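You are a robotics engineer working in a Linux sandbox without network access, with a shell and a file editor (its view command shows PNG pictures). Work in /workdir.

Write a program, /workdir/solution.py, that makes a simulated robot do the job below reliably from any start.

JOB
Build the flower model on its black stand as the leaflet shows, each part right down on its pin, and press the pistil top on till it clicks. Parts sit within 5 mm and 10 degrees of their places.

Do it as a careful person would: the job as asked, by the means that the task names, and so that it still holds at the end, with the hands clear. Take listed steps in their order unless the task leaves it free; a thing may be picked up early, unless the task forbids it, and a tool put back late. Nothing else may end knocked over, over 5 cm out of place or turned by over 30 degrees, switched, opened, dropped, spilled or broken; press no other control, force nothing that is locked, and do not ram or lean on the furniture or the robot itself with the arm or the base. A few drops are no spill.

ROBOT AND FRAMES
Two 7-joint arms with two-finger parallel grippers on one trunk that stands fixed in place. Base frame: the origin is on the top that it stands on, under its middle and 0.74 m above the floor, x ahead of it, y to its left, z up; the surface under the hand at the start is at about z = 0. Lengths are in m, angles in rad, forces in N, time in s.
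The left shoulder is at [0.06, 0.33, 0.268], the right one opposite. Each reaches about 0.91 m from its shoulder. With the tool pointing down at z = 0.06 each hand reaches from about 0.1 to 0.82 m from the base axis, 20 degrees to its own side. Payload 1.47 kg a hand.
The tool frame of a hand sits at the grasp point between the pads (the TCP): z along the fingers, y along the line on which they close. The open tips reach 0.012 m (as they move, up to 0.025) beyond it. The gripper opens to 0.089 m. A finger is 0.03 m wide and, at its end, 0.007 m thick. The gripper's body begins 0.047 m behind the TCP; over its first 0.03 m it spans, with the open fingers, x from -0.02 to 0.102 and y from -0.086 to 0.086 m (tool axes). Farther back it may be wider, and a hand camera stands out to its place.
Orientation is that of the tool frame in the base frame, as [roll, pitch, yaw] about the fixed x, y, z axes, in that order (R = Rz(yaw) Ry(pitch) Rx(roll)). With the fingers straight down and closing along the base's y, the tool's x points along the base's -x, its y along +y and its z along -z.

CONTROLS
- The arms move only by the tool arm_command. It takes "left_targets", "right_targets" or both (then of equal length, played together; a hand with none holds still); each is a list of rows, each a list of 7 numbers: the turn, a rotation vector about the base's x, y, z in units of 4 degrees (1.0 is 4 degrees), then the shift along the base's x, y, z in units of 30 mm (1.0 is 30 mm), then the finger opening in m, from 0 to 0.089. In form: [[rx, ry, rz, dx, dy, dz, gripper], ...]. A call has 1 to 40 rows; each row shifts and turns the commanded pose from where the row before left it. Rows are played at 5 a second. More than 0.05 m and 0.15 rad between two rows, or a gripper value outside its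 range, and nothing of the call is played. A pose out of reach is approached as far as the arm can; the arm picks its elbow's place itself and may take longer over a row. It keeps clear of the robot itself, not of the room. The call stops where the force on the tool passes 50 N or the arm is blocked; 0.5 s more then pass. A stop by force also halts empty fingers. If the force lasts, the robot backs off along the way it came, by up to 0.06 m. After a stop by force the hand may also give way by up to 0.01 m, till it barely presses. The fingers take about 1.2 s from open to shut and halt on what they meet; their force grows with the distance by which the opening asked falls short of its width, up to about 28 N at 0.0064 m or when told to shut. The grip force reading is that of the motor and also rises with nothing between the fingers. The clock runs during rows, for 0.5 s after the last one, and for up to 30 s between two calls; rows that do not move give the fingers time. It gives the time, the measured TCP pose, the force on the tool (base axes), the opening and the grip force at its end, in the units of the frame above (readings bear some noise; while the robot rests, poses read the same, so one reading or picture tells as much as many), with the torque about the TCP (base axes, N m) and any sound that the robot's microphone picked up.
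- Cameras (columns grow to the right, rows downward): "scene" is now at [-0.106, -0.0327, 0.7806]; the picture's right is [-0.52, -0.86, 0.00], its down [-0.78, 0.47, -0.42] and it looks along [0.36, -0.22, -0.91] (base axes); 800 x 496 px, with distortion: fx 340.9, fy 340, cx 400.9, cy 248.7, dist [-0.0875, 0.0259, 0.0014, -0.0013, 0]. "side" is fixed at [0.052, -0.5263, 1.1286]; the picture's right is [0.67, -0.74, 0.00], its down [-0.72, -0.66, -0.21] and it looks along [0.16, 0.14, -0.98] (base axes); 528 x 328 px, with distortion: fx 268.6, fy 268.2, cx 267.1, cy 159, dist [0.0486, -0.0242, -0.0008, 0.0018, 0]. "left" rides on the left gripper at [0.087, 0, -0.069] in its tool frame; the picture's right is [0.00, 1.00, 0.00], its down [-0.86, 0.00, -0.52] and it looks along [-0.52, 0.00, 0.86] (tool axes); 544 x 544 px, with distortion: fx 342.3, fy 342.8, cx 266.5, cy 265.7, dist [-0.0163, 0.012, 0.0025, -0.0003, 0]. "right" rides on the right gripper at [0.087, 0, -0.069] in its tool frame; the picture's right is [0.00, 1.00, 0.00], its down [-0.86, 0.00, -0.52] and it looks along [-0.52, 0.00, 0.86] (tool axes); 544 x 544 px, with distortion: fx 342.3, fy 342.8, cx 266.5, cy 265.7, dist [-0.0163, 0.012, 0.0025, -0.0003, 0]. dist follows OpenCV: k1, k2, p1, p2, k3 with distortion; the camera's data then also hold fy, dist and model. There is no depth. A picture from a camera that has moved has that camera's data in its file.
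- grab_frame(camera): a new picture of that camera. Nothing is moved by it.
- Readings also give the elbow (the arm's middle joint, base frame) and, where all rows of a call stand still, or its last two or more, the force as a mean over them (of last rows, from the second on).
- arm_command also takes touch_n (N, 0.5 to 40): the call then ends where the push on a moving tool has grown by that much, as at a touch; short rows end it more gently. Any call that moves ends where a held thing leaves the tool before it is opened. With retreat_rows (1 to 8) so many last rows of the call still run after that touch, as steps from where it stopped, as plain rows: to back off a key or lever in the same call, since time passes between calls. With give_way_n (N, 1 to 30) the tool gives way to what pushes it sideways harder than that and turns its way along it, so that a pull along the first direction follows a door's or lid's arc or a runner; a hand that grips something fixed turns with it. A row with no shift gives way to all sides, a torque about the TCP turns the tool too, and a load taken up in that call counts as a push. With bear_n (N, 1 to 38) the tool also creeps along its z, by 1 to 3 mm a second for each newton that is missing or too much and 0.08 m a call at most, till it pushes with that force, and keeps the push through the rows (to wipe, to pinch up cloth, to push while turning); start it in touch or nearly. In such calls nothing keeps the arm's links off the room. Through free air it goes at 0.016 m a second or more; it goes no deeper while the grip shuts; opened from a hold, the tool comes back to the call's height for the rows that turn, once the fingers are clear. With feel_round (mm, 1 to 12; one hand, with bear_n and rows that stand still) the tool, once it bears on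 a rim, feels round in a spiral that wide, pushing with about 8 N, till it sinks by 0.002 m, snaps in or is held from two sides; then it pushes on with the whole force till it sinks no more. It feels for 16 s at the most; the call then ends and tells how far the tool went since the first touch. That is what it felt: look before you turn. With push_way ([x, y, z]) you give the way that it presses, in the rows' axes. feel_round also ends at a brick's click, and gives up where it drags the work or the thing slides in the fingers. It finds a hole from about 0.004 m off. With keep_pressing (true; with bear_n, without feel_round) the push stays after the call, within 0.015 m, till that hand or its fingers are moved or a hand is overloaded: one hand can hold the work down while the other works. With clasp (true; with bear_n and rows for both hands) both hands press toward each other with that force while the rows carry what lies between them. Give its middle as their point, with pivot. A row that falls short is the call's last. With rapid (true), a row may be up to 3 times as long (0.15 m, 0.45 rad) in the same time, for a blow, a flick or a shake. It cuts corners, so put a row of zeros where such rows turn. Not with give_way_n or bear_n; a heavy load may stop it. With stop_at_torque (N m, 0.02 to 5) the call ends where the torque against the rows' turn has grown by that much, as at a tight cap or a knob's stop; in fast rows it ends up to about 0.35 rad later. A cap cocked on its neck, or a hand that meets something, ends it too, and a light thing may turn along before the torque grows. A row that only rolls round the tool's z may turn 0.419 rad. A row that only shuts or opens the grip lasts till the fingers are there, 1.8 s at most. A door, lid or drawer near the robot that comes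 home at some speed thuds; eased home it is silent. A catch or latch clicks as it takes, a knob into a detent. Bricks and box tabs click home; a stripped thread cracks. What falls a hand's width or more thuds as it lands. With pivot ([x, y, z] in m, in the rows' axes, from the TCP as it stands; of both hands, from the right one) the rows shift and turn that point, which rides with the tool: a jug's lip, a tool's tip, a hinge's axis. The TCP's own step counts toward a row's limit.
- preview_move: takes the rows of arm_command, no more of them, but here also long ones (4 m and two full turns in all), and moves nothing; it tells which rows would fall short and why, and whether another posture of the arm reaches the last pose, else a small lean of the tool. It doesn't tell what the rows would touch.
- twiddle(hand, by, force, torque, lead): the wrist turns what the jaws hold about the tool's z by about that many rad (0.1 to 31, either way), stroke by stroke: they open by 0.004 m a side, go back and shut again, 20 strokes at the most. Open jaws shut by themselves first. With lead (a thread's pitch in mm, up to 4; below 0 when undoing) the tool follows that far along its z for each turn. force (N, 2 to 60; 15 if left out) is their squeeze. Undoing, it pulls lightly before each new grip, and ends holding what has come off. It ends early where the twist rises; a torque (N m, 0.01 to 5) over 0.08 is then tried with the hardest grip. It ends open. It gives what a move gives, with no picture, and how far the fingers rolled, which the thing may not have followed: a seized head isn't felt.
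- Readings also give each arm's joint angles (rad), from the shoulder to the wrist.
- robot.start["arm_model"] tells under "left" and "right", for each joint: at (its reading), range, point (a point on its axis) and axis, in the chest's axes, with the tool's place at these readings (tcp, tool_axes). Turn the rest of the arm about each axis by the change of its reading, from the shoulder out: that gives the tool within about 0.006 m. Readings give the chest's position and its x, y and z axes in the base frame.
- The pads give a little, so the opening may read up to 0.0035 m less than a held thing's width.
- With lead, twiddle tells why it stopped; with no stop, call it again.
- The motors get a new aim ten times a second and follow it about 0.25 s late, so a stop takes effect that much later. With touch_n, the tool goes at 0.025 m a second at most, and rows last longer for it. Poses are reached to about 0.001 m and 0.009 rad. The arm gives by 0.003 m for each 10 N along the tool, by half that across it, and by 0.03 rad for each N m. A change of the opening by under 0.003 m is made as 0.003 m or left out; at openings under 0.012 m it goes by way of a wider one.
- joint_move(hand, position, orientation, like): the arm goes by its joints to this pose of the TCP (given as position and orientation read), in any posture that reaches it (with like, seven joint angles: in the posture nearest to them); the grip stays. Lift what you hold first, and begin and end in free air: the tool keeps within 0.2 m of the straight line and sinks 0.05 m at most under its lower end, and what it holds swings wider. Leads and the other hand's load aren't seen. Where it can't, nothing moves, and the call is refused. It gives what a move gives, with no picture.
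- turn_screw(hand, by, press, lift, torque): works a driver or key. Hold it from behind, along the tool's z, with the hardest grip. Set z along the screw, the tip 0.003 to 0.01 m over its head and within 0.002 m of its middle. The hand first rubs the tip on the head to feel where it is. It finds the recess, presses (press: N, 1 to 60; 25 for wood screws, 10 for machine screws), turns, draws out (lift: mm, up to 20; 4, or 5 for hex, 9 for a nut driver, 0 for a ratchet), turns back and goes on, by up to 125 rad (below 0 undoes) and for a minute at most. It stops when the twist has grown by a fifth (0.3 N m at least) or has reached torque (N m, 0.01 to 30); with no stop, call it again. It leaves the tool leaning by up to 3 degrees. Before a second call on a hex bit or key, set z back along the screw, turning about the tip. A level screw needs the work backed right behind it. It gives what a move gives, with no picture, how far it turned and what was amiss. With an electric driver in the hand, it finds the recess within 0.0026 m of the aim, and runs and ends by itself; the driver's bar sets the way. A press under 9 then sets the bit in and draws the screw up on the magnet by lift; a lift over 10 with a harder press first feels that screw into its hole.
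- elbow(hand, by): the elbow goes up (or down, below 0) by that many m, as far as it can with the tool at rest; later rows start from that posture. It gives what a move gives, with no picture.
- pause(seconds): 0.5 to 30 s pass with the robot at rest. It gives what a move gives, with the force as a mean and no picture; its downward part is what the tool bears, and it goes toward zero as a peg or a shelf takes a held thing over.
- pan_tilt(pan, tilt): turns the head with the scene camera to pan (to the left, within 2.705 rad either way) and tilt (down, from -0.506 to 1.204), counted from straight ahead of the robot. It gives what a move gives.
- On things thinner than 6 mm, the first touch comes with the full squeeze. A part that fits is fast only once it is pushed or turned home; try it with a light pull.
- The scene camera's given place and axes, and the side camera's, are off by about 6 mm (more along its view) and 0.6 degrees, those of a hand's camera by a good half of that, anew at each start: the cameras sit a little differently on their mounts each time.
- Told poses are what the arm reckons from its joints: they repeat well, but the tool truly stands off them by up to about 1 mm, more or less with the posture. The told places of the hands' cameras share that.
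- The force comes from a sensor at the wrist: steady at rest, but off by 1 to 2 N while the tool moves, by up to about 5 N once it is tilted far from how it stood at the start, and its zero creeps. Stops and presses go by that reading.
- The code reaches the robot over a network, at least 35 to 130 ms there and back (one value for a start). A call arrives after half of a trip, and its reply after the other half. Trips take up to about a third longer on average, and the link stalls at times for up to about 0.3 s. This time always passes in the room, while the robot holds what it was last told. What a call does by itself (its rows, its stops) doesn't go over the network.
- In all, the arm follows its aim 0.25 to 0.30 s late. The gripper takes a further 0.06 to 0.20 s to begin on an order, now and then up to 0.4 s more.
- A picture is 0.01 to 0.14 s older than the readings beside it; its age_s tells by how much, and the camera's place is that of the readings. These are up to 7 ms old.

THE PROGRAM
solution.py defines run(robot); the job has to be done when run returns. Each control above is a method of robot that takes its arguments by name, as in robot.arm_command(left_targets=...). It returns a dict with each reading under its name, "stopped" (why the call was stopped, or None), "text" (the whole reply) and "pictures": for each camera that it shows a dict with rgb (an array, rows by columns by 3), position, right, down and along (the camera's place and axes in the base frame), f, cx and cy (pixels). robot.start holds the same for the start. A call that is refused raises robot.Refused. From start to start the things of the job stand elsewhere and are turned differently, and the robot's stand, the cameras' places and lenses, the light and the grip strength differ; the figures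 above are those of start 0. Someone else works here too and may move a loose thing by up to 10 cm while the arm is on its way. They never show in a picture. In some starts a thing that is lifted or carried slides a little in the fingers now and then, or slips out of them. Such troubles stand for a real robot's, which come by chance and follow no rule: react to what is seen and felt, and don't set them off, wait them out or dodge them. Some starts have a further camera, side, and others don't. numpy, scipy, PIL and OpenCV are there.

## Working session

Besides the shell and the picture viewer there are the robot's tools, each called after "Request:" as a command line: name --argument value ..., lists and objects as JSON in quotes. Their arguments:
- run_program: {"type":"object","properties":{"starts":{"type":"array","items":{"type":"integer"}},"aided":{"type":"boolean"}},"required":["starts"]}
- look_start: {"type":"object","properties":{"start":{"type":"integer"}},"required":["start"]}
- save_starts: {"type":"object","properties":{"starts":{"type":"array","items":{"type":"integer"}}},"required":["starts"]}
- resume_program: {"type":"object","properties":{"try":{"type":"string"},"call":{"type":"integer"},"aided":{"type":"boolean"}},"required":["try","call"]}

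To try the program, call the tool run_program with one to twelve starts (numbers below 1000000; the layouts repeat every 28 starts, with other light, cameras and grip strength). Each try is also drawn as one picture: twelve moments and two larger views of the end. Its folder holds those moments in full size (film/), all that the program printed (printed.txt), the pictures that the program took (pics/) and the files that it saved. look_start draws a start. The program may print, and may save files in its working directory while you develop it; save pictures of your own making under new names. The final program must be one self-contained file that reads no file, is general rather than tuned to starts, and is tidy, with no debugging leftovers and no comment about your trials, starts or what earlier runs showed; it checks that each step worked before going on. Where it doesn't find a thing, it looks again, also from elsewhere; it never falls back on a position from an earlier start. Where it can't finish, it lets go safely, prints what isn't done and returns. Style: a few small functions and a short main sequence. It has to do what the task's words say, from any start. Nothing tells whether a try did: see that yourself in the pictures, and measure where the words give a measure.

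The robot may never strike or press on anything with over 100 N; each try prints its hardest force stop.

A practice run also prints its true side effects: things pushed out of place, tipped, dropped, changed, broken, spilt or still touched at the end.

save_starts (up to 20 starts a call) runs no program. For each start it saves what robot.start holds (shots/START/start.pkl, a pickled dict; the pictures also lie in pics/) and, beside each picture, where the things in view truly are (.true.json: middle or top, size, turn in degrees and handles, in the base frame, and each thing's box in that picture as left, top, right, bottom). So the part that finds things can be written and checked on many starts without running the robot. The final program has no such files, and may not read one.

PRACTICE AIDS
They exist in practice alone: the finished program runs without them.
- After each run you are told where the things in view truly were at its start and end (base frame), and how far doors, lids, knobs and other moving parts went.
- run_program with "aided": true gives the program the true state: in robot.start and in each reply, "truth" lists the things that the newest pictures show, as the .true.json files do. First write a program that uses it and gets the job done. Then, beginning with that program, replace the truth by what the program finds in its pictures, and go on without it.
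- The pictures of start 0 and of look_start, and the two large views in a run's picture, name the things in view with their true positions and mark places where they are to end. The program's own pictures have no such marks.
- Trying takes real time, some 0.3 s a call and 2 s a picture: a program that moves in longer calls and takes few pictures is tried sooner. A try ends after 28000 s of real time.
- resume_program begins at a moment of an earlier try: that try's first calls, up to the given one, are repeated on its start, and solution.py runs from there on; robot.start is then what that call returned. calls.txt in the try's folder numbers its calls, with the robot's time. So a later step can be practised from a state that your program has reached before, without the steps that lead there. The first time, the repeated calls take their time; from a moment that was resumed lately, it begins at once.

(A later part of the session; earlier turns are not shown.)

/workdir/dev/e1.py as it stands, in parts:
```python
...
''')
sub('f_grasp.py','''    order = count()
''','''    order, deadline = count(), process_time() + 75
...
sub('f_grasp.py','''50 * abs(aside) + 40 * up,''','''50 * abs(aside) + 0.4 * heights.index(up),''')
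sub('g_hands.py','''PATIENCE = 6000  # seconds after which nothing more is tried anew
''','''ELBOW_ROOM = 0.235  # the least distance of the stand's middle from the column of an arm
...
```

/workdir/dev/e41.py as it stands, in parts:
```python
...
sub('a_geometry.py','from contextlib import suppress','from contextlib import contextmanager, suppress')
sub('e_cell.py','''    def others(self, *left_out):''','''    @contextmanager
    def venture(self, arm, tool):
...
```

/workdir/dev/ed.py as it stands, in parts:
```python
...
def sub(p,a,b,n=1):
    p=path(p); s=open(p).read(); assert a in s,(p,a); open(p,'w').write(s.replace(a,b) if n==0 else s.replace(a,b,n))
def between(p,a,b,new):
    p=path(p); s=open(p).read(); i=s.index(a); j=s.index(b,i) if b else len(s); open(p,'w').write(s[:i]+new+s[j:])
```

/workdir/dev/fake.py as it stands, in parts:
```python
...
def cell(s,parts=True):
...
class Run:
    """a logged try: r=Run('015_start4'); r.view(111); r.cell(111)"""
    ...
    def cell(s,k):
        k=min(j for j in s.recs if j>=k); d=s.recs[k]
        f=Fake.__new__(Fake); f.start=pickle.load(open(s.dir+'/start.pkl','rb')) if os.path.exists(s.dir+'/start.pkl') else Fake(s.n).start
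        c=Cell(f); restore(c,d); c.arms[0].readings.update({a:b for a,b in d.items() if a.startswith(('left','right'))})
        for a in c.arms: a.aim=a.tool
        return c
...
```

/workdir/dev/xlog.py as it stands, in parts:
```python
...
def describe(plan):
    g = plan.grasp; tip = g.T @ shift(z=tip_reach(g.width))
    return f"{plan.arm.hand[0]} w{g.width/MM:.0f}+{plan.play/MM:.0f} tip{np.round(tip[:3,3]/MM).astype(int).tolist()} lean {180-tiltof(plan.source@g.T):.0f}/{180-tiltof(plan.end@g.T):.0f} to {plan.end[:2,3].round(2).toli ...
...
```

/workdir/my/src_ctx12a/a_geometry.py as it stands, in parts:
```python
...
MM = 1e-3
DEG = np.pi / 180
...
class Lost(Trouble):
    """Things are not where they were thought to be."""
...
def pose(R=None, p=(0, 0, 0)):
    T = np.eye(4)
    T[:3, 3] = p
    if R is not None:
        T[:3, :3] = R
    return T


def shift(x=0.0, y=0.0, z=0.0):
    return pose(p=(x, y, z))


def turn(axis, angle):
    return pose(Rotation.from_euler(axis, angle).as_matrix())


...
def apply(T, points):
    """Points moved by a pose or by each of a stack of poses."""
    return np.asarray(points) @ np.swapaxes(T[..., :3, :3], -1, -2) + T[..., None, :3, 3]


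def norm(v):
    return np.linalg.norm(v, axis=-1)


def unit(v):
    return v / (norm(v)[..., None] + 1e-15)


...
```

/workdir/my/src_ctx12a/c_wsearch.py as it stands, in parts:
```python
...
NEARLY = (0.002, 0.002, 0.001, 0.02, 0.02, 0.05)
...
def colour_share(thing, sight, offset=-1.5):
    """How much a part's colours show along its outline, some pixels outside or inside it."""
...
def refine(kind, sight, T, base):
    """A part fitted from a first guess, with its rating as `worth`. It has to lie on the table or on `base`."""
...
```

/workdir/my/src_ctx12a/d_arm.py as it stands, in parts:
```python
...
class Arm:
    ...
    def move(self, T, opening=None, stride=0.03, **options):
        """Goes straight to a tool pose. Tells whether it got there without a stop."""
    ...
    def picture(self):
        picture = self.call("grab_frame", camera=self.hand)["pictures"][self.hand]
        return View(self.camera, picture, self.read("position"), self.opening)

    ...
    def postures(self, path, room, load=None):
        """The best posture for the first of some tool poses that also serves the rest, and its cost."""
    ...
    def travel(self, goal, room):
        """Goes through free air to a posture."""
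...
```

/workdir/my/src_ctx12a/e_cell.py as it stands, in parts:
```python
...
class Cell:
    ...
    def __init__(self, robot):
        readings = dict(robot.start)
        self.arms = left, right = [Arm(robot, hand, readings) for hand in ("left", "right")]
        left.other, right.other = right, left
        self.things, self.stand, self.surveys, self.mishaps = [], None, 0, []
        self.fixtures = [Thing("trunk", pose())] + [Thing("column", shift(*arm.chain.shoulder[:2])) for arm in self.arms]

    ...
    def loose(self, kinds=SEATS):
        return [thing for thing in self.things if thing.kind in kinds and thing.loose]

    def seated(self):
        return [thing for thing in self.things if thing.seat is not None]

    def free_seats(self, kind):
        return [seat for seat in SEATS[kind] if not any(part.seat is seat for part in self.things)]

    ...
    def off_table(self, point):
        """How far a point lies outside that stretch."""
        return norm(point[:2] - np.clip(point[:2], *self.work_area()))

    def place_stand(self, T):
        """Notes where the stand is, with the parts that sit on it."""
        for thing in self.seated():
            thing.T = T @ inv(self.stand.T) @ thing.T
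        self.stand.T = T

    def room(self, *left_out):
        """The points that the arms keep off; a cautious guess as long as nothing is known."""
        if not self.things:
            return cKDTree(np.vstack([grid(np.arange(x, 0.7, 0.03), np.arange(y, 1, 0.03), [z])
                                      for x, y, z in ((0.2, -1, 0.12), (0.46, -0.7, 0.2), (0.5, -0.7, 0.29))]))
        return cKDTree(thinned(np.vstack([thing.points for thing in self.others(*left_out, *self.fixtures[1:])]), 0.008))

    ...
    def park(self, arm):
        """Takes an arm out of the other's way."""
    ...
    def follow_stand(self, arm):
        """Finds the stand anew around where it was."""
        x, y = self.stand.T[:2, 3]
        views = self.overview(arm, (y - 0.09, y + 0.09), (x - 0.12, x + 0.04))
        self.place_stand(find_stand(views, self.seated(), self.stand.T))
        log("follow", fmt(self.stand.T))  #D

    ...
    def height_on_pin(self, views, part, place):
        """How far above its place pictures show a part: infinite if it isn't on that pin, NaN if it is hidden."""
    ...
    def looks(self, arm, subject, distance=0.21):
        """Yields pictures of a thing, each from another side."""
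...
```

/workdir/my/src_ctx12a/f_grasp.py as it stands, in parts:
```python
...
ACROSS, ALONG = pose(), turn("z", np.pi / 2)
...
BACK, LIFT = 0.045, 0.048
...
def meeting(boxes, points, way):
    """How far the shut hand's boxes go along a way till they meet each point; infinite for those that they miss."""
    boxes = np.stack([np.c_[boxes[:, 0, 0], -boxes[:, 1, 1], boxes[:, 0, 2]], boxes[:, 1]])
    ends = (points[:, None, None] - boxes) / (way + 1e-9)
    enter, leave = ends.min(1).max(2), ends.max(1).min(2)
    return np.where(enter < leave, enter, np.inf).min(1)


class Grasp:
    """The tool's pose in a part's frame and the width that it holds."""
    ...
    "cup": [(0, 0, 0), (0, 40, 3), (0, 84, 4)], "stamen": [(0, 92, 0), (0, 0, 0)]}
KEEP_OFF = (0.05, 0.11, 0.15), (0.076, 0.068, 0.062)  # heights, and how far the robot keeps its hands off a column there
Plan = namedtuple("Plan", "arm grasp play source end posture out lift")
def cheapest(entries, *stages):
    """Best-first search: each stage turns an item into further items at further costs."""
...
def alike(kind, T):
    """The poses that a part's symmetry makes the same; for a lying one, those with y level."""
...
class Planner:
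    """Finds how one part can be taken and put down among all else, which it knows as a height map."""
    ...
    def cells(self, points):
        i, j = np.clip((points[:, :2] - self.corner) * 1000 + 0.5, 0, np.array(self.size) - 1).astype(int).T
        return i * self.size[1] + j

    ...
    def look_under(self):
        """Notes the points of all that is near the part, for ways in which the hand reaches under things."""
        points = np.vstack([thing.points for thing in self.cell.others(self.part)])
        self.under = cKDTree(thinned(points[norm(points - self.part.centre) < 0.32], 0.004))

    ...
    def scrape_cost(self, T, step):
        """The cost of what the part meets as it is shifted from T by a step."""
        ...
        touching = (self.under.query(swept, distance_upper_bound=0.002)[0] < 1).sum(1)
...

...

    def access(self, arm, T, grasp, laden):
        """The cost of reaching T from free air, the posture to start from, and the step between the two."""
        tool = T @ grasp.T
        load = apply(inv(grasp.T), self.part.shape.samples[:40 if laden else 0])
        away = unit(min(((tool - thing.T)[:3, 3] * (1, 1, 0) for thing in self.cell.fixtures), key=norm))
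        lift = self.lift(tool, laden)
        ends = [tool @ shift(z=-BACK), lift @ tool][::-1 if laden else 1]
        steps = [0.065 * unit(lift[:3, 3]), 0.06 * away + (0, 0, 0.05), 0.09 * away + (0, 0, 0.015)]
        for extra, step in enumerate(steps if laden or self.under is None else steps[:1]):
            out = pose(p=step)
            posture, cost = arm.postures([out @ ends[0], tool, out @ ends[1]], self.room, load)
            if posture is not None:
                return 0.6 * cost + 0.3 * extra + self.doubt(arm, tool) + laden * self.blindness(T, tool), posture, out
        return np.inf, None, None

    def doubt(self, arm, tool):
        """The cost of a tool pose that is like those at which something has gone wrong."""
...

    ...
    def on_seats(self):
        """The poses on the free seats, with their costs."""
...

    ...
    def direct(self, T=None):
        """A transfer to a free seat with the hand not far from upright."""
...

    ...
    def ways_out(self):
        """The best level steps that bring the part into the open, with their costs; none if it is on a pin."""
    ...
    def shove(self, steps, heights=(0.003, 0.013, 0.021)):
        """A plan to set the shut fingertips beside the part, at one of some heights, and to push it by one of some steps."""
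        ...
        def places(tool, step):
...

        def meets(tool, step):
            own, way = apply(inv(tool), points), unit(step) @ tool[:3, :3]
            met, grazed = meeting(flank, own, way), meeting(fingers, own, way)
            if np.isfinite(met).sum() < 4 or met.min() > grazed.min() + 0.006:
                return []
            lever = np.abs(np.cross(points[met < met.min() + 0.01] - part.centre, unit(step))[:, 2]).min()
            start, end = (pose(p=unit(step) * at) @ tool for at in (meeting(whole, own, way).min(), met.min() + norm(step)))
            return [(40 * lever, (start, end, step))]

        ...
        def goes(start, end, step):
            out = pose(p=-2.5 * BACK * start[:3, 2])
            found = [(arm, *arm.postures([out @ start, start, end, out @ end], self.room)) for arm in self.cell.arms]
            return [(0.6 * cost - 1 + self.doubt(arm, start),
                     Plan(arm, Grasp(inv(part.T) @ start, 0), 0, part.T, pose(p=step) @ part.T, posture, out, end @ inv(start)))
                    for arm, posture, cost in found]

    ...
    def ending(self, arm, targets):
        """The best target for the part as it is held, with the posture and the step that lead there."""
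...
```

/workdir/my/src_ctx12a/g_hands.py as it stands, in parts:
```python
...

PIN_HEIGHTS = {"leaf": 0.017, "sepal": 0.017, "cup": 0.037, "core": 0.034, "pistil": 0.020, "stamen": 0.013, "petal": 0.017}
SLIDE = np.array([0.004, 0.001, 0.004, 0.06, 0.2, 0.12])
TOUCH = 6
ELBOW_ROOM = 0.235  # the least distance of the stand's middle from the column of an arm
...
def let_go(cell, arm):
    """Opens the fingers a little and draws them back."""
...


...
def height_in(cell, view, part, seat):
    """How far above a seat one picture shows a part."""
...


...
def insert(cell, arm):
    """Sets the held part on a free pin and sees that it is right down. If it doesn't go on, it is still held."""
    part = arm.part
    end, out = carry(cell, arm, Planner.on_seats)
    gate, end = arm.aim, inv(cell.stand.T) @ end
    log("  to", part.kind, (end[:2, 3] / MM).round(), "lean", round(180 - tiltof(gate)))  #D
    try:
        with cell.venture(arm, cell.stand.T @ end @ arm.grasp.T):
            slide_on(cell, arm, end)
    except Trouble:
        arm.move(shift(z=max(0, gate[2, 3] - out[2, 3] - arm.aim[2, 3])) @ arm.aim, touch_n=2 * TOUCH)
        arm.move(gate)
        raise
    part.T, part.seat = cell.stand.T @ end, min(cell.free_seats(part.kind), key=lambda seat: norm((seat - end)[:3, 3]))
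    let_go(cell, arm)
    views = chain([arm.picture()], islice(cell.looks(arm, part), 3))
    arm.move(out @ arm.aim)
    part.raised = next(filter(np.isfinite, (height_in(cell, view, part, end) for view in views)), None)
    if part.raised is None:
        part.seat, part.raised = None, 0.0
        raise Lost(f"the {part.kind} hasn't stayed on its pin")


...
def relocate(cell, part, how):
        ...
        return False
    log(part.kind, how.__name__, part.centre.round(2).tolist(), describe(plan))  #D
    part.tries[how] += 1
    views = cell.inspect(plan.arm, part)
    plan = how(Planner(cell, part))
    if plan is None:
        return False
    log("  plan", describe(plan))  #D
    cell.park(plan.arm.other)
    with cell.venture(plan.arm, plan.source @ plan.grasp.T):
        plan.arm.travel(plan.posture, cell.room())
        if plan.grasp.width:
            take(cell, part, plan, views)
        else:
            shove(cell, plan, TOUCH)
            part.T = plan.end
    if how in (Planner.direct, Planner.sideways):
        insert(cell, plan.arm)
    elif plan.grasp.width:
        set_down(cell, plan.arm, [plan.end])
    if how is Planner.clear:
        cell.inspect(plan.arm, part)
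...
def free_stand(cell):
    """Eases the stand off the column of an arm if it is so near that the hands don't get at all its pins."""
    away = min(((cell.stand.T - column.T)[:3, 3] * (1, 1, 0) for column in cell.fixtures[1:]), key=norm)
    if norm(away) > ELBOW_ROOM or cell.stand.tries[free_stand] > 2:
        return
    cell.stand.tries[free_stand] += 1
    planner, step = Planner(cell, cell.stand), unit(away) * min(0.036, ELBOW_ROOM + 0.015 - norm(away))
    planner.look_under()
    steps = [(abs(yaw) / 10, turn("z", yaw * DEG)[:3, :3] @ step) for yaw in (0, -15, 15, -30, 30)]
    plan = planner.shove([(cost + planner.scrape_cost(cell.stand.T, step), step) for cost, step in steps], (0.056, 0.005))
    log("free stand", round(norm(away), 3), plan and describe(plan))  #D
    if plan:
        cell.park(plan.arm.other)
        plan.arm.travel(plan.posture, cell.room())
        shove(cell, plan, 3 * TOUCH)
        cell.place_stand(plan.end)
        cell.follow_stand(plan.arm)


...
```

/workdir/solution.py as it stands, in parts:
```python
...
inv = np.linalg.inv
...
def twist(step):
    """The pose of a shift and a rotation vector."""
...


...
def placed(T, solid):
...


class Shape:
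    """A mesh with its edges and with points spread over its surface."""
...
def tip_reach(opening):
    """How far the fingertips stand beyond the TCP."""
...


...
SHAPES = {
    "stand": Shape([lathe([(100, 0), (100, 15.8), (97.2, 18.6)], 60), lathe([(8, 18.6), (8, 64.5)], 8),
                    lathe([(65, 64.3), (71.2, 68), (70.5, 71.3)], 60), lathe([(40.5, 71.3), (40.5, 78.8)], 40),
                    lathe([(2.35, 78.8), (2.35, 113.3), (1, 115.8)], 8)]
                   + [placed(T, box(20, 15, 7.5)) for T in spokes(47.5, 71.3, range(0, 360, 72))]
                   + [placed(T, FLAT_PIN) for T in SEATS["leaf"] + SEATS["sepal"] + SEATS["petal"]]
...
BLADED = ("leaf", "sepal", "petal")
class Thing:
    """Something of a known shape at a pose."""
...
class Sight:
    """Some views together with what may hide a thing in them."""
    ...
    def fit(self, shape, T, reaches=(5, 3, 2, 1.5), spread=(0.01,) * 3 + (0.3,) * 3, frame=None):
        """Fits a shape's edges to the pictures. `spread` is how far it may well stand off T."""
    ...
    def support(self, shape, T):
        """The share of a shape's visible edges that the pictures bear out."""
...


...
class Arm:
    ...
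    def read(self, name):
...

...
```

```bash
cd /workdir/dev; cat > e50.py <<'EOF'
from ed import *
sub('g_hands.py','''PIN_HEIGHTS = {"leaf": 0.017, "sepal": 0.017, "cup": 0.037, "core": 0.034, "pistil": 0.020, "stamen": 0.013, "petal": 0.017}
''','')
sub('f_grasp.py','''KEEP_OFF =''','''PIN_HEIGHTS = {"leaf": 0.017, "sepal": 0.017, "cup": 0.037, "core": 0.034, "pistil": 0.020, "stamen": 0.013, "petal": 0.017}
KEEP_OFF =''')
sub('f_grasp.py','''    def access(self, arm, T, grasp, laden):''','''    def sidestep(self, T, step):
        """The step, turned as little as needed for the part to come from its end to T without meeting a thing."""
        hover = PIN_HEIGHTS[self.part.kind] + 0.009
        points = apply(shift(z=hover) @ T, self.part.shape.samples)
        for yaw in (0, -30, 30, -60, 60, -90, 90):
            way = apply(turn("z", yaw * DEG), [step])[0]
            swept = points + np.linspace(0, 1, 16)[:, None, None] * (way + (0, 0, LIFT - hover))
            met = (self.heights[0][self.cells(swept.reshape(-1, 3))].reshape(16, -1) > swept[..., 2]).sum(1)
            if met.max() <= met[0]:
                return way
        return None

    def access(self, arm, T, grasp, laden):''')
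sub('f_grasp.py','''            out = pose(p=step)
            posture, cost = arm.postures([out @ ends[0], tool, out @ ends[1]], self.room, load)''','''            step = self.sidestep(T, step) if laden and extra else step
            if step is None:
                continue
            out = pose(p=step)
            posture, cost = arm.postures([out @ ends[0], tool, out @ ends[1]], self.room, load)''')
sub('g_hands.py','''    part.T, part.seat = cell.stand.T @ end, min(cell.free_seats(part.kind), key=lambda seat: norm((seat - end)[:3, 3]))
    let_go(cell, arm)
    views = chain([arm.picture()], islice(cell.looks(arm, part), 3))
    arm.move(out @ arm.aim)
    part.raised = next(filter(np.isfinite, (height_in(cell, view, part, end) for view in views)), None)
    if part.raised is None:
        part.seat, part.raised = None, 0.0
        raise Lost(f"the {part.kind} hasn't stayed on its pin")
''','''    part.T = cell.stand.T @ end
    let_go(cell, arm)
    views = chain([arm.picture()], islice(cell.looks(arm, part), 3))
    arm.move(out @ arm.aim)
    with suppress(Trouble):
        for height in filter(np.isfinite, (height_in(cell, view, part, end) for view in views)):
            part.seat = min(cell.free_seats(part.kind), key=lambda seat: norm((seat - end)[:3, 3]))
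            part.T, part.raised = cell.stand.T @ end, height
            return
    raise Lost(f"the {part.kind} isn't seen on its pin")
''')
between('g_hands.py','''    if norm(away) > ELBOW_ROOM or''','''    planner.look_under()
    steps = [(abs(yaw)''','''    need = min(ELBOW_ROOM + 0.012 - norm(away), 0.04 - cell.eased)
    if need < 0.012:
        return
    planner, step, before = Planner(cell, cell.stand), need * unit(away), cell.stand.T
''')
sub('g_hands.py','''        cell.park(plan.arm.other)
        plan.arm.travel(plan.posture, cell.room())
        shove(cell, plan, 3 * TOUCH)
        cell.place_stand(plan.end)
        cell.follow_stand(plan.arm)
''','''        cell.eased += 0.01
        cell.park(plan.arm.other)
        plan.arm.travel(plan.posture, cell.room())
        shove(cell, plan, 3 * TOUCH)
        cell.place_stand(plan.end)
        cell.follow_stand(plan.arm)
        cell.eased += max(0, norm((cell.stand.T - before)[:2, 3]) - 0.01)
''')
sub('e_cell.py','''        self.things, self.stand, self.surveys, self.mishaps = [], None, 0, []
''','''        self.things, self.stand, self.surveys, self.mishaps, self.eased = [], None, 0, [], 0.0
''')
EOF
PYTHONPATH=. python e50.py; grep -n "class Thing" -A32 ../src/*.py | cut -d- -f3- | cut -c1-140; cat lib.py | head; cat build.sh
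cat > t50.py <<'EOF'
from fake import *
for name,k in (('031_start50',135),('031_start50',233),('031_start50',273)):
    c=Run(name).cell(k); arm=next(a for a in c.arms if a.part)
    t=time.time(); p=Planner(c,arm.part); f=p.ending(arm,p.on_seats())
    print(k,arm.hand,f and (f[2][:3,3]/MM).round(),round(time.time()-t,2))
for name,k in (('031_start50',118),('031_start50',215),('030_start22',120)):
    c=Run(name).cell(k)
    for a in c.arms: a.part=None
    for part in c.loose(['leaf']):
        t=time.time(); plan=Planner(c,part).direct(); print(name,k,plan and describe(plan),round(time.time()-t,1))
EOF
OMP_NUM_THREADS=1 python t50.py
```

```text
../src/b_shapes.py:142:class Thing:
    """Something of a known shape at a pose."""

    def __init__(self, kind, T):
        self.kind, self.T, self.shape = kind, T, SHAPES[kind]
        self.worth, self.tries, self.seat, self.raised, self.clicked = 0.0, Counter(), None, 0.0, False

    @property
    def loose(self):
        return self.kind in SEATS and self.seat is None

    @property
    def centre(self):
        return apply(self.T, [self.shape.centre])[0]

    @property
    def points(self):
        return apply(self.T, self.shape.points)
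"""loads src/*.py into this module + helpers for offline work"""
import glob,pickle,json,time,sys,os
for _f in sorted(glob.glob('/workdir/src/[a-z]_*.py')): exec(compile(open(_f).read(),_f,'exec'))
np.set_printoptions(suppress=True,precision=2,linewidth=160)
def loadview(f,cams,hand=None):
    d=pickle.load(open(f,'rb')); h=hand or d.get('hand','right')
    v=View(cams[h],d['pic'],d[h+'_position'],d[h+'_opening']); v.name=f.split('/')[-1][:-4]; v.side=h; v.d=d; return v
def survey(s):
    d=glob.glob(f'/workdir/runs/01[01]_start{s}')[0]; cams={'left':Camera(),'right':Camera()}
    c=f'/workdir/my/cal{s}.pkl'
#!/bin/bash
# build.sh          -> final solution (debug lines stripped);  build.sh dev/xlog.py [more] -> with logging
cd /workdir
if [ $# -eq 0 ]; then cat src/[a-z]_*.py | grep -v '#D$' > solution.py; else cat src/[a-z]_*.py "$@" > solution.py; fi
python -m py_compile solution.py
135 right [ 51. -31.  50.] 0.09
233 left [ 51. -32.  50.] 0.08
273 left [ 0.  0. 65.] 0.04
031_start50 118 r w45+11 tip[39, 0, 22] lean 11/12 to [0.21, -0.31] 0.5
031_start50 215 r w45+11 tip[56, 0, 26] lean 6/12 to [0.23, -0.3] 0.2
030_start22 120 r w45+11 tip[36, 0, 27] lean 23/24 to [0.2, -0.31] 0.9
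```

```bash
cd /workdir; dev/build.sh; wc solution.py; python -m pyflakes solution.py 2>&1 | head; awk 'length>120' solution.py | wc -l; awk 'length>130' solution.py | wc -l; cat src/a_geometry.py; sed -n 1,119p src/f_grasp.py
python - <<'EOF'
import ast,re
s=open('/workdir/solution.py').read(); t=ast.parse(s)
names=[n.name for n in ast.walk(t) if isinstance(n,(ast.FunctionDef,ast.ClassDef))]
for n in t.body:
    if isinstance(n,ast.Assign):
        names+=[x.id for tg in n.targets for x in ast.walk(tg) if isinstance(x,ast.Name)]
    if isinstance(n,(ast.Import,ast.ImportFrom)): names+=[(a.asname or a.name) for a in n.names]
print([n for n in set(names) if len(re.findall(r'\b'+n+r'\b',s))<2])
for f in ast.walk(t):
    if isinstance(f,ast.FunctionDef):
        st={x.id for x in ast.walk(f) if isinstance(x,ast.Name) and isinstance(x.ctx,ast.Store)}|{a.arg for a in f.args.args}
        ld={x.id for x in ast.walk(f) if isinstance(x,ast.Name) and isinstance(x.ctx,ast.Load)}
        if st-ld-{'_','self'}: print(f.name,st-ld-{'_','self'})
EOF
```

```text
  2074  13558 107009 solution.py
python3.13: No module named pyflakes
29
4
"""Builds the flower model on its stand.

The hand cameras are calibrated on the robot's own fingers. Stand and parts are found by fitting
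their shapes to the pictures. Each part is taken with a grasp that also fits its place, set on its
pin by sight and touch, pressed home and checked. Lengths are in m, the shape tables in mm.
"""
from collections import Counter, namedtuple
from contextlib import contextmanager, suppress
from functools import cache
from heapq import heapify, heappop, heappush
from itertools import chain, count, islice, pairwise, product, takewhile
from time import process_time

import cv2
import numpy as np
from scipy.interpolate import CubicSpline
from scipy.spatial import cKDTree
from scipy.spatial.transform import Rotation

MM = 1e-3
DEG = np.pi / 180
inv = np.linalg.inv


class Trouble(Exception):
    """A step did not work out."""


class Lost(Trouble):
    """Things are not where they were thought to be."""


class Spent(Exception):
    """So much time has gone by that nothing more is tried."""


# ---------------------------------------------------------------- poses

def pose(R=None, p=(0, 0, 0)):
    T = np.eye(4)
    T[:3, 3] = p
    if R is not None:
        T[:3, :3] = R
    return T


def shift(x=0.0, y=0.0, z=0.0):
    return pose(p=(x, y, z))


def turn(axis, angle):
    return pose(Rotation.from_euler(axis, angle).as_matrix())


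def twist(step):
    """The pose of a shift and a rotation vector."""
    return pose(Rotation.from_rotvec(step[3:6]).as_matrix(), step[:3])


def untwist(T):
    return np.r_[T[:3, 3], Rotation.from_matrix(T[:3, :3]).as_rotvec()]


def apply(T, points):
    """Points moved by a pose or by each of a stack of poses."""
    return np.asarray(points) @ np.swapaxes(T[..., :3, :3], -1, -2) + T[..., None, :3, 3]


def norm(v):
    return np.linalg.norm(v, axis=-1)


def unit(v):
    return v / (norm(v)[..., None] + 1e-15)


def grid(*axes):
    return np.stack(np.meshgrid(*axes, indexing="ij"), -1).reshape(-1, len(axes))


def thinned(points, spacing):
    """One point of each cube of a lattice."""
    return points[np.unique((points // spacing) @ (1e8, 1e4, 1), return_index=True)[1]]


def pointing_down(heading, lean=0.0):
    """Tool pointing down, its camera looking toward `heading`, the fingers leant that way."""
    return turn("z", heading) @ turn("y", np.pi - lean)


# ---------------------------------------------------------------- grasps

def rim_pinches(x, half_width, z, slope, curl):
    """Pads on the two faces of a blade, from either rim."""
    return [((x, side * half_width, z), turn("y", -slope * DEG) @ turn("x", side * (curl - 90) * DEG), 1.5) for side in (1, -1)]


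ACROSS, ALONG = pose(), turn("z", np.pi / 2)
CORNER_PINCHES = [((-4, 0, 10.5), turn("x", roll * DEG), 2) for roll in (-90, -60, -46, 46, 60, 90)]
PINCHES = {  # a point between the pads (mm), the closing line's turn from the part's y, a cost
    "leaf": [((45, 0, 36), ACROSS, 0), ((-1, 0, 18), ACROSS, 0.2), ((0, 0, 6), ALONG, 0.8),
             *rim_pinches(48, 22, 37, 4, 10), *CORNER_PINCHES],
    "sepal": [((-1, 0, 18), ACROSS, 0), ((26, 0, 31), ACROSS, 0.3), ((28, 0, 17.5), ALONG, 0.8), ((0, 0, 6), ALONG, 0.8),
              *rim_pinches(30, 12, 31, 3, 14), *CORNER_PINCHES],
    "petal": [((57, 0, 42), turn("z", yaw * DEG), abs(yaw) / 80) for yaw in (0, -18, 18, -32, 32)]
    + [((-1, 0, 20), ACROSS, 0.4), *rim_pinches(56, 39, 43.5, 22, 3)],
    "cup": [((0, 0, 14), ACROSS, 0)],
    "core": [((0, 0, 21), ACROSS, 0), ((0, 0, 12), ACROSS, 0), ((0, 0, 12), turn("x", np.pi / 2), 1)],
    "pistil": [((0, 0, 66), ACROSS, 0), ((0, 0, 1), ACROSS, 1), ((0, 0, 42), ACROSS, 1)],
    "stamen": [((0, 0, 57), ACROSS, 0), ((0, 0, 9), ACROSS, 1), ((0, 0, 32), ACROSS, 1)]}
OFFSETS = grid(np.arange(-12, 13, 3), [0], [4, 6.5, 9, 12]) * MM
GAPS, GAP_COSTS = np.array([1, 2, 3, 5]) * MM, np.array([np.inf, 2.5, 1.0, 0.3, 0])
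LOOSE, SNUG = 0.011, 0.0055
BACK, LIFT = 0.045, 0.048


def hand_boxes(opening):
    """Boxes (low corner, high corner) that cover the hand's half at y > 0."""
    y, z = opening / 2 / MM, tip_reach(opening) / MM
    return MM * np.array([
        (-15, y, z - 41, 15, y + 7, z), (-9, y + 7, z - 45, 9, y + 14.5, z - 6),
        (-17, y + 1, z - 60, 17, y + 31, z - 37), (-11, 0, -90, 11, 60 + 0.63 * y, z - 57),
        (-26, 0, -100, 34, 57, -43), (-44, 0, -260, 44, 55, -100), (-60, 0, -128, 0, 21, -82),
        (70, 0, -105, 119, 20, -56), (30, 0, -140, 95, 20, -82)]).reshape(-1, 2, 3)


def sweep_boxes(width, opening, way):
    """Boxes that cover all that the hand sweeps as it comes some way in at one opening and closes to a width."""
    both = np.array([hand_boxes(width), hand_boxes(opening)])
    return np.stack([both[:, :, 0].min(0) - (0, 0, way), both[:, :, 1].max(0)], 1)


@cache
def hand_skin(width, opening):
    """Points on the sides and ends of those boxes."""
    points = []
    for (low, high), step in zip(sweep_boxes(width, opening, BACK), (3, 4, 7, 7, 9, 12, 9, 9, 12)):
        inside = grid(*[np.linspace(a, b, 2 + int((b - a) / MM / step)) for a, b in zip(low, high)])
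        points.append(inside[((inside == low) | (inside == high)).any(1) & (inside[:, 2] > low[2])])
    points = np.vstack(points)
    return np.vstack([points, points * (1, -1, 1)]).astype(np.float32)


def gap_cost(boxes, points):
    """The cost of how near some points, in the tool's frame, come to the hand's boxes."""
    points = np.array([points[:, 0], np.abs(points[:, 1]), points[:, 2]], np.float32)
    boxes = boxes.astype(np.float32)[..., None]
    outside = np.maximum(np.maximum(boxes[:, 0] - points, points - boxes[:, 1]), 0)
    return GAP_COSTS[np.searchsorted(GAPS, np.sqrt(np.square(outside).sum(1).min()))]


def meeting(boxes, points, way):
    """How far the shut hand's boxes go along a way till they meet each point; infinite for those that they miss."""
    boxes = np.stack([np.c_[boxes[:, 0, 0], -boxes[:, 1, 1], boxes[:, 0, 2]], boxes[:, 1]])
    ends = (points[:, None, None] - boxes) / (way + 1e-9)
    enter, leave = ends.min(1).max(2), ends.max(1).min(2)
    return np.where(enter < leave, enter, np.inf).min(1)


class Grasp:
    """The tool's pose in a part's frame and the width that it holds."""

    def __init__(self, T, width, cost=0.0, plays=((SNUG, 0.0),)):
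        self.T, self.width, self.cost, self.plays = T, width, cost, plays


def close_on(kind, tips):
    """The grasp that fingertips at a pose in a part's frame close to, or None if it is unsound."""
    points = SHAPES[kind].points
    x, y, z = apply(inv(tips), points).T
    inside = np.minimum(np.minimum(0.015 - np.abs(x), 0.036 + z), -z)
    between = inside > -0.0012
    low, high = y[between].min(initial=1), y[between].max(initial=-1)
    width = high - low
    if not 0.002 < width < WIDE - SNUG:
        return None
    sides = [between & (np.abs(y - end) < 0.0005) for end in (low, high)]
    margin = min(inside[side].max() for side in sides)
    skew = norm(np.c_[x, z][sides[0], None] - np.c_[x, z][sides[1]]).min() / width
    if kind in BLADED and width < 0.009:
        margin, skew = inside.max() - 0.004, 0 if width < 0.0063 else 1
    T = tips @ shift(0, (low + high) / 2, -tip_reach(width))
    points, sweep = apply(inv(T), points), [(0, 0, -BACK), (0, 0, 0)]
    if margin < 0.0028 or skew > 0.25 or np.isinf(gap_cost(hand_boxes(width)[1:], points)):
        return None
    plays = [(play, gap_cost(hand_boxes(min(width + play, WIDE)) + sweep, points)) for play in (LOOSE, SNUG)]
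    return Grasp(T, width, 1.5 * max(0, 1 - margin / 0.011) ** 2, plays)


@cache
def grasp_options(kind):
    """Fingertip poses around a part's pinches, their costs, and a function that closes on one of them."""
    tips, costs = [], []
    for (point, line, cost), lean, flip in product(PINCHES[kind], range(-180, 180, 12), (0, np.pi)):
        base = pose(p=np.array(point) * MM) @ line @ turn("y", np.pi + lean * DEG) @ turn("z", flip)
        unseen = 0.25 * base[0, 0] * (kind in BLADED)
        tips += [base @ pose(p=offset) for offset in OFFSETS]
        costs += list(cost + unseen + 15 * np.abs(OFFSETS[:, 0]) + 25 * (0.012 - OFFSETS[:, 2]))
    return np.array(tips), np.array(costs), cache(lambda i: close_on(kind, tips[i]))


# ---------------------------------------------------------------- planning

RESTS = {  # roll and pitch in which a part lies steady on the table or from which it tips upright, and a cost
    "leaf": [(0, 18, 0), (46, 15, 2), (-46, 15, 2), (0, -40, 3), (80, 0, 4), (-80, 0, 4)],
    "sepal": [(0, 16, 0), (76, 0, 2), (-76, 0, 2), (0, -40, 3), (88, 0, 3), (-88, 0, 3)],
    "petal": [(0, 32, 0), (0, -25, 3), (0, 105, 4), (80, 0, 4), (-80, 0, 4)],
['run']
```

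```bash
cd /workdir; grep -n -v '#D$' src/*.py | awk -F: '{l=$0; sub(/^[^:]*:[^:]*:/,"",l); if (length(l)>120) print $1":"$2":"l}' | cut -c5-
```

```text
c_wsearch.py:53:    inside = cv2.fillConvexPoly(np.zeros((2 * half + 1,) * 2, np.uint8), (16 * (cells + half)).astype(np.int32), 1, shift=4)
c_wsearch.py:69:    return Shape(SHAPES["stand"].solids + [placed(part.seat, solid) for part in seated for solid in part.shape.solids], 0.02)
c_wsearch.py:97:            ("leaflet", [(["pale"], 8, rectangle(0, 200, -210, 210))], (ahead > 0.08) & (abs(left) < 0.2), range(-10, 11)),
c_wsearch.py:157:    marks = ((shape.samples[:20] * (1 if kind in BLADED else (0, 0, 1))) - anchor) @ np.swapaxes(R, 1, 2) + places[:, None]
c_wsearch.py:217:    return max((refine(kind, sight, T, base) for T in starts), key=lambda thing: thing.worth, default=Thing(kind, pose(p=spot)))
d_arm.py:248:            via = np.clip(ends[0] + random.random() * (ends[1] - ends[0]) + stray, *(self.chain.limits + (0.15, -0.15)).T)
e_cell.py:20:        self.fixtures = [Thing("trunk", pose())] + [Thing("column", shift(*arm.chain.shoulder[:2])) for arm in self.arms]
e_cell.py:72:        return cKDTree(thinned(np.vstack([thing.points for thing in self.others(*left_out, *self.fixtures[1:])]), 0.008))
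e_cell.py:175:            if colour_share(part, Sight(views, self.seated())) > 0.4 and self.height_on_pin(views, part, part.T) < 0.012:
e_cell.py:229:                other.T = T if sight.support(other.shape, T) > max(0.4, sight.support(other.shape, other.T)) else other.T
f_grasp.py:7:    return [((x, side * half_width, z), turn("y", -slope * DEG) @ turn("x", side * (curl - 90) * DEG), 1.5) for side in (1, -1)]
f_grasp.py:15:    "sepal": [((-1, 0, 18), ACROSS, 0), ((26, 0, 31), ACROSS, 0.3), ((28, 0, 17.5), ALONG, 0.8), ((0, 0, 6), ALONG, 0.8),
f_grasp.py:122:PIN_HEIGHTS = {"leaf": 0.017, "sepal": 0.017, "cup": 0.037, "core": 0.034, "pistil": 0.020, "stamen": 0.013, "petal": 0.017}
f_grasp.py:123:KEEP_OFF = (0.05, 0.11, 0.15), (0.076, 0.068, 0.062)  # heights, and how far the robot keeps its hands off a column there
f_grasp.py:165:        self.heights = [cv2.dilate(heights, brush).ravel() + gap for brush, gap in zip(brushes, GAPS.astype(np.float32))]
f_grasp.py:329:        return cheapest([(totals[i, k], (i, k)) for i, k in np.argwhere(totals < np.inf)], takes, fits, comes, sets, goes, holds)
f_grasp.py:352:        return plan or norm(self.part.centre - self.cell.stand.centre) < 0.24 and self.aside() or self.shove(self.ways_out())
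f_grasp.py:363:            return self.scrape_cost(self.part.T, step) + 12 * crowding + 100 * self.cell.off_table(self.part.centre + step)
f_grasp.py:370:        """A plan to set the shut fingertips beside the part, at one of some heights, and to push it by one of some steps."""
f_grasp.py:373:        fingers, flank = (hand_boxes(0)[:1] + MM * np.array([(side, 0, 0), (-side, -side, end)]) for side, end in ((0, 1), (2, -4)))
f_grasp.py:379:            return [(cost - min(each[0] for each in steps) + 0.5 * abs(R[:3, 0] @ unit(step)), (tool, step)) for cost, step in steps]
f_grasp.py:382:            return [(50 * abs(aside) + 0.4 * heights.index(up), (pose(p=(*(part.centre + np.cross((0, 0, aside), unit(step)))[:2], floor + up)) @ tool, step))
f_grasp.py:391:            start, end = (pose(p=unit(step) * at) @ tool for at in (meeting(whole, own, way).min(), met.min() + norm(step)))
f_grasp.py:403:                     Plan(arm, Grasp(inv(part.T) @ start, 0), 0, part.T, pose(p=step) @ part.T, posture, out, end @ inv(start)))
f_grasp.py:421:        """The best way to set the shut fingertips on the part, right over its pin: arm, posture, step out, tool pose."""
f_grasp.py:433:        ways = product(self.cell.arms, alike(kind, self.part.T)[:24:3], [Grasp(T @ shift(z=-tip_reach(0)), 0) for T in tips])
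g_hands.py:37:            fits = [sight.fit(shape, pads @ twist(step) @ inv(pads) @ T, (14, 9, 6, 4, 2, 1.5), (0.004,) * 3 + (0.12, 0.2, 0.12), pads)
g_hands.py:56:    if sight.support(part.shape, sight.fit(part.shape, part.T, (3, 2), NEARLY)) < 0.25 and colour_share(part, sight) < 0.5:
g_hands.py:294:    plan = planner.shove([(cost + planner.scrape_cost(cell.stand.T, step), step) for cost, step in steps], (0.056, 0.005))
```

```bash
cd /workdir/dev; cat > e51.py <<'EOF'
from ed import *
sub('c_wsearch.py','''    inside = cv2.fillConvexPoly(np.zeros((2 * half + 1,) * 2, np.uint8), (16 * (cells + half)).astype(np.int32), 1, shift=4)''',
'''    blank = np.zeros((2 * half + 1,) * 2, np.uint8)
    inside = cv2.fillConvexPoly(blank, (16 * (cells + half)).astype(np.int32), 1, shift=4)''')
sub('c_wsearch.py','''    return Shape(SHAPES["stand"].solids + [placed(part.seat, solid) for part in seated for solid in part.shape.solids], 0.02)''',
'''    solids = [placed(part.seat, solid) for part in seated for solid in part.shape.solids]
    return Shape(SHAPES["stand"].solids + solids, 0.02)''')
sub('c_wsearch.py','''(ahead > 0.08) & (abs(left) < 0.2), range(-10, 11)),''','''(ahead > 0.08) & (abs(left) < 0.2),
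             range(-10, 11)),''')
sub('c_wsearch.py','''    marks = ((shape.samples[:20] * (1 if kind in BLADED else (0, 0, 1))) - anchor) @ np.swapaxes(R, 1, 2) + places[:, None]''',
'''    marks = shape.samples[:20] * (1 if kind in BLADED else (0, 0, 1))
    marks = (marks - anchor) @ np.swapaxes(R, 1, 2) + places[:, None]''')
sub('c_wsearch.py','''    return max((refine(kind, sight, T, base) for T in starts), key=lambda thing: thing.worth, default=Thing(kind, pose(p=spot)))''',
'''    return max((refine(kind, sight, T, base) for T in starts), key=lambda thing: thing.worth,
               default=Thing(kind, pose(p=spot)))''')
sub('d_arm.py','''            via = np.clip(ends[0] + random.random() * (ends[1] - ends[0]) + stray, *(self.chain.limits + (0.15, -0.15)).T)''',
'''            via = ends[0] + random.random() * (ends[1] - ends[0]) + stray
            via = np.clip(via, *(self.chain.limits + (0.15, -0.15)).T)''')
sub('e_cell.py','''        self.fixtures = [Thing("trunk", pose())] + [Thing("column", shift(*arm.chain.shoulder[:2])) for arm in self.arms]''',
'''        self.columns = [Thing("column", shift(*arm.chain.shoulder[:2])) for arm in self.arms]
        self.fixtures = [Thing("trunk", pose()), *self.columns]''')
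for f in ('e_cell.py','f_grasp.py','g_hands.py'): sub(f,'fixtures[1:]','columns',0)
sub('e_cell.py','''            if colour_share(part, Sight(views, self.seated())) > 0.4 and self.height_on_pin(views, part, part.T) < 0.012:''',
'''            coloured = colour_share(part, Sight(views, self.seated())) > 0.4
            if coloured and self.height_on_pin(views, part, part.T) < 0.012:''')
sub('e_cell.py','''                other.T = T if sight.support(other.shape, T) > max(0.4, sight.support(other.shape, other.T)) else other.T''',
'''                if sight.support(other.shape, T) > max(0.4, sight.support(other.shape, other.T)):
                    other.T = T''')
sub('f_grasp.py','''(curl - 90) * DEG), 1.5) for side in (1, -1)]''','''(curl - 90) * DEG), 1.5)
            for side in (1, -1)]''')
sub('f_grasp.py','''((28, 0, 17.5), ALONG, 0.8), ((0, 0, 6), ALONG, 0.8),
              *rim''','''((28, 0, 17.5), ALONG, 0.8),
              ((0, 0, 6), ALONG, 0.8), *rim''')
sub('f_grasp.py','''"core": 0.034, "pistil": 0.020''','''"core": 0.034,
               "pistil": 0.020''')
sub('f_grasp.py','''# heights, and how far the robot keeps its hands off a column there''','''# heights, and how far the hands stay off a column there''')
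sub('f_grasp.py','''ravel() + gap for brush, gap in zip(brushes''','''ravel() + gap
                        for brush, gap in zip(brushes''')
sub('f_grasp.py','''        return cheapest([(totals[i, k], (i, k)) for i, k in np.argwhere(totals < np.inf)], takes, fits, comes, sets, goes, holds)''',
'''        entries = [(totals[i, k], (i, k)) for i, k in np.argwhere(totals < np.inf)]
        return cheapest(entries, takes, fits, comes, sets, goes, holds)''')
sub('f_grasp.py','''        return plan or norm(self.part.centre - self.cell.stand.centre) < 0.24 and self.aside() or self.shove(self.ways_out())''',
'''        under_flower = norm(self.part.centre - self.cell.stand.centre) < 0.24
        return plan or under_flower and self.aside() or self.shove(self.ways_out())''')
sub('f_grasp.py','''            return self.scrape_cost(self.part.T, step) + 12 * crowding + 100 * self.cell.off_table(self.part.centre + step)''',
'''            outside = self.cell.off_table(self.part.centre + step)
            return self.scrape_cost(self.part.T, step) + 12 * crowding + 100 * outside''')
sub('f_grasp.py','''A plan to set the shut fingertips beside the part, at one of some heights, and to push it by one of some steps.''','''A plan to push the part by one of some steps, with the shut fingertips at one of some heights.''')
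sub('f_grasp.py','''(-side, -side, end)]) for side, end in''','''(-side, -side, end)])
                          for side, end in''')
sub('f_grasp.py','''            return [(cost - min(each[0] for each in steps) + 0.5 * abs(R[:3, 0] @ unit(step)), (tool, step)) for cost, step in steps]''',
'''            least = min(cost for cost, _ in steps)
            return [(cost - least + 0.5 * abs(R[:3, 0] @ unit(step)), (tool, step)) for cost, step in steps]''')
between('f_grasp.py','''            return [(50 * abs(aside)''','''
        def meets''','''            spots = {aside: part.centre + np.cross((0, 0, aside), unit(step)) for aside in np.arange(-3, 4) * 0.009}
            return [(50 * abs(aside) + 0.4 * rank, (shift(*spot[:2], floor + up) @ tool, step))
                    for aside, spot in spots.items() for rank, up in enumerate(heights)]
''')
sub('f_grasp.py','''            start, end = (pose(p=unit(step) * at) @ tool for at in (meeting(whole, own, way).min(), met.min() + norm(step)))''',
'''            start, end = (pose(p=unit(step) * at) @ tool
                          for at in (meeting(whole, own, way).min(), met.min() + norm(step)))''')
sub('f_grasp.py','''            return [(0.6 * cost - 1 + self.doubt(arm, start),
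                     Plan(arm, Grasp(inv(part.T) @ start, 0), 0, part.T, pose(p=step) @ part.T, posture, out, end @ inv(start)))''',
'''            touch, pushed = Grasp(inv(part.T) @ start, 0), pose(p=step) @ part.T
            return [(0.6 * cost - 1 + self.doubt(arm, start),
                     Plan(arm, touch, 0, part.T, pushed, posture, out, end @ inv(start)))''')
sub('f_grasp.py','''The best way to set the shut fingertips on the part, right over its pin: arm, posture, step out, tool pose.''','''The best way to set the shut fingertips on the part over its pin: arm, posture, step out, tool pose.''')
sub('f_grasp.py','''        ways = product(self.cell.arms, alike(kind, self.part.T)[:24:3], [Grasp(T @ shift(z=-tip_reach(0)), 0) for T in tips])''',
'''        touches = [Grasp(T @ shift(z=-tip_reach(0)), 0) for T in tips]
        ways = product(self.cell.arms, alike(kind, self.part.T)[:24:3], touches)''')
between('g_hands.py','''            fits = [sight.fit(shape, pads @ twist''','''            rated =''','''            steps = np.random.default_rng(0).normal(0, SLIDE * (scale, 1, scale, 1, scale, 1), (150, 6))
            fits = [sight.fit(shape, pads @ twist(step) @ inv(pads) @ T, (14, 9, 6, 4, 2, 1.5), ADRIFT, pads)
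                    for step in steps]
''')
sub('g_hands.py','''TOUCH = 6''','''ADRIFT = (0.004, 0.004, 0.004, 0.12, 0.2, 0.12)
TOUCH = 6''')
sub('g_hands.py','''    if sight.support(part.shape, sight.fit(part.shape, part.T, (3, 2), NEARLY)) < 0.25 and colour_share(part, sight) < 0.5:''',
'''    support = sight.support(part.shape, sight.fit(part.shape, part.T, (3, 2), NEARLY))
    if support < 0.25 and colour_share(part, sight) < 0.5:''')
sub('g_hands.py','''    plan = planner.shove([(cost + planner.scrape_cost(cell.stand.T, step), step) for cost, step in steps], (0.056, 0.005))''',
'''    plan = planner.shove([(cost + planner.scrape_cost(before, step), step) for cost, step in steps], (0.056, 0.005))''')
EOF
PYTHONPATH=. python e51.py; cd ..; dev/build.sh; awk 'length>120' solution.py; cd dev; export OMP_NUM_THREADS=1; python t42.py; python t50.py; cat xlog.py | head -70; cat ../dev/sum.py; sed -n 1,30p t13.py; nproc; free -m
```

```text
free stand 0.21 r w0+0 tip[-83, -47, 64] lean 20/20 to [0.29, -0.23]
r w0+0 tip[-83, -47, 64] lean 20/20 to [0.29, -0.23] [33.6 15. ] [ 172.5 -283.2   83.9] [41.8 18.7]
0 2
free stand 0.209 r w0+0 tip[-90, -6, 61] lean 20/20 to [0.29, -0.25]
r w0+0 tip[-90, -6, 61] lean 20/20 to [0.29, -0.25] [38.  -3.7] [ 160.4 -240.7   83.9] [51.5 -5. ]
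1 1
free stand 0.2 None
11 76
free stand 0.21 None
19 75
135 right [ 51. -31.  50.] 0.12
233 left [ 51. -32.  50.] 0.09
273 left [ 0.  0. 65.] 0.06
031_start50 118 r w45+11 tip[39, 0, 22] lean 11/12 to [0.21, -0.31] 0.7
031_start50 215 r w45+11 tip[56, 0, 26] lean 6/12 to [0.23, -0.3] 0.3
030_start22 120 r w45+11 tip[36, 0, 27] lean 23/24 to [0.2, -0.31] 1.4


import pickle, time, traceback
np.set_printoptions(suppress=True, precision=1, linewidth=200)
STATE = {'calls': 0, 'cell': None}
def log(*a):
    c = STATE['cell']; t = c.arms[0].readings.get('clock', 0) if c else 0
    with open('log.txt', 'a') as f: print(f"{STATE['calls']} {t:.0f}", *a, file=f)
def fmt(T): e = untwist(T); return f'{e[:3] / MM}{e[3:] / DEG}'.replace('  ', ' ').replace('[ ', '[')
def tiltof(T): return np.degrees(np.arccos(np.clip(T[2, 2], -1, 1)))
def state(arm): return f"open {arm.opening / MM:.1f} F{arm.read('ft_force')} {'stop' if arm.readings.get('stopped') else ''}"
def describe(plan):
    g = plan.grasp; tip = g.T @ shift(z=tip_reach(g.width))
    return f"{plan.arm.hand[0]} w{g.width/MM:.0f}+{plan.play/MM:.0f} tip{np.round(tip[:3,3]/MM).astype(int).tolist()} lean {180-tiltof(plan.source@g.T):.0f}/{180-tiltof(plan.end@g.T):.0f} to {plan.end[:2,3].round(2).tolist()}"
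_call, _picture, _init, _run = Arm.call, Arm.picture, Cell.__init__, run
def snapshot(c):
    return dict(things=[(t.kind, t.T.copy(), None if t.seat is None else next(i for i, s in enumerate(SEATS[t.kind]) if s is t.seat)) for t in c.things],
                arms={a.hand: (a.camera.mount, a.camera.wood, a.rest, a.bulk, a.wall) for a in c.arms}, surveys=c.surveys,
                held={a.hand: (a.part.kind, a.part.T, a.grasp.T, a.grasp.width) for a in c.arms if a.part})
def restore(c, d):
    c.things = [Thing(k, T) for k, T, _ in d['things']]; c.stand = c.things[0] if c.things else None; c.surveys = d['surveys']
    for t, (k, _, i) in zip(c.things, d['things']): t.seat = None if i is None else SEATS[k][i]
    for a in c.arms:
        a.camera.mount, a.camera.wood, a.rest, a.bulk, a.wall = d['arms'][a.hand]
        if a.hand in d.get('held', {}): k, T, G, w = d['held'][a.hand]; a.part, a.grasp = Thing(k, T), Grasp(G, w)
def call(self, control, **k):
    STATE['calls'] += 1
    try: r = _call(self, control, **k)
    except self.robot.Refused: log('  REFUSED', control, round(np.abs(self.posture - k.get('like', 0)).max(), 2)); raise
    heard = [l for l in r['text'].split('\n') if any(w in l.lower() for w in ('sound', 'microphone', 'click', 'thud', 'heard'))]
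    if heard: log('  SOUND', r.get('heard'))
    if r.get('stopped') and 'as was asked' not in str(r['stopped']): log('  STOP', control, r['stopped'])
    return r
def picture(self):
    v = _picture(self); v.name = f"v{STATE['calls']}"
    pic = dict(dist=v.dist, f=v.focal[0], fy=v.focal[1], cx=v.middle[0], cy=v.middle[1])
    pic.update(zip(('right', 'down', 'along'), (v.tool @ MOUNT)[:3, :3].T))
    d = {k: x for k, x in self.readings.items() if k not in ('pictures', 'arm_model', 'text')}
    d.update(pic=pic, hand=self.hand, call=STATE['calls'], **snapshot(STATE['cell']))
    with open('views.pkl', 'ab') as f: pickle.dump(d, f)
    return v
def init(self, robot):
    _init(self, robot); STATE['cell'] = self
    pickle.dump({k: v for k, v in robot.start.items() if k != 'pictures'}, open('start.pkl', 'wb'))
def run(robot):
    t = time.time()
    try: _run(robot)
    except Exception: log(traceback.format_exc()); raise
    log('END real', round(time.time() - t), 'cpu', round(time.process_time()))
Arm.call, Arm.picture, Cell.__init__ = call, picture, init
"""summary of logs: sum.py 017 [-v]"""
import sys,glob,re
for d in sorted(glob.glob(f'/workdir/runs/{sys.argv[1]}_start*'),key=lambda d:int(d.split('start')[1])):
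    try: L=open(d+'/log.txt').read().split('\n')
    except FileNotFoundError: continue
    n=lambda k:sum(k in l for l in L)
    print('==',d.split('/')[-1],'picks',n(' grip '),'slides',n(' slid '),'downs',n(' down '),'slid?',n('SLID?'),'refused',n('REFUSED'),'surveys',n(' survey '),L[-2][-40:])
    last=''
    for l in L:
        if re.match(r'\d+ \d+ [a-z]+ (direct|detour|aside)',l): last=' '.join(l.split()[2:4])
        if 'TROUBLE' in l or 'STOP' in l or 'SOUND' in l or 'Error' in l: print('  ',last,'|',l[:150])
"""offline planning of the whole job with the real job logic"""
from fake import *
def relocate(c,part,how):
    t=time.time(); plan=how(Planner(c,part))
    if plan is None: return False
    direct=how in (Planner.direct,Planner.sideways)
    if how is not Planner.direct or time.time()-t>6 or len(sys.argv)==2 or part.kind=='pistil': print(' ',how.__name__,part.kind,c.things.index(part),round(tilt(part.T)),describe(plan),f'{time.time()-t:.0f}s',flush=True)
    arm=plan.arm; P=Planner(c,part)
    try:
        t=time.time()
        q=plan.posture; arm.route(q,c.room()); arm.readings[arm.hand+'_joint angles']=q
        arm.part,arm.grasp=part,plan.grasp
        q=P.access(arm,plan.end,plan.grasp,True)[1] if plan.grasp.width else q; arm.route(q,P.room); arm.readings[arm.hand+'_joint angles']=q
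        if time.time()-t>3: print('   slow route',round(time.time()-t))
    except Trouble as e: print('  ',e)
    arm.part=None; part.T=plan.end; part.tries[how]+=1
    if direct: part.seat=min(c.free_seats(part.kind),key=lambda seat:norm((c.stand.T@seat-plan.end)[:3,3]))
    if direct and part.kind not in ('cup','core') and Planner(c,part).pressing() is None: print('   no press for',part.kind)
    return True
def press(*a): return True
lib.relocate,lib.press=relocate,press; Cell.audit=lambda c:[]
for s in map(int,sys.argv[1:]):
    c=cell(s); print('layout',s,flush=True); t0=time.time()
    try: build(c)
    except Trouble as e: print('  FAIL',e,[c.things.index(p) for p in c.loose()])
    print('  time',round(time.time()-t0))
import resource; print('maxrss',resource.getrusage(0).ru_maxrss//1024)
1
               total        used        free      shared  buff/cache   available
Mem:            3984         375        3462          13         395        3609
Swap:              0           0           0
```

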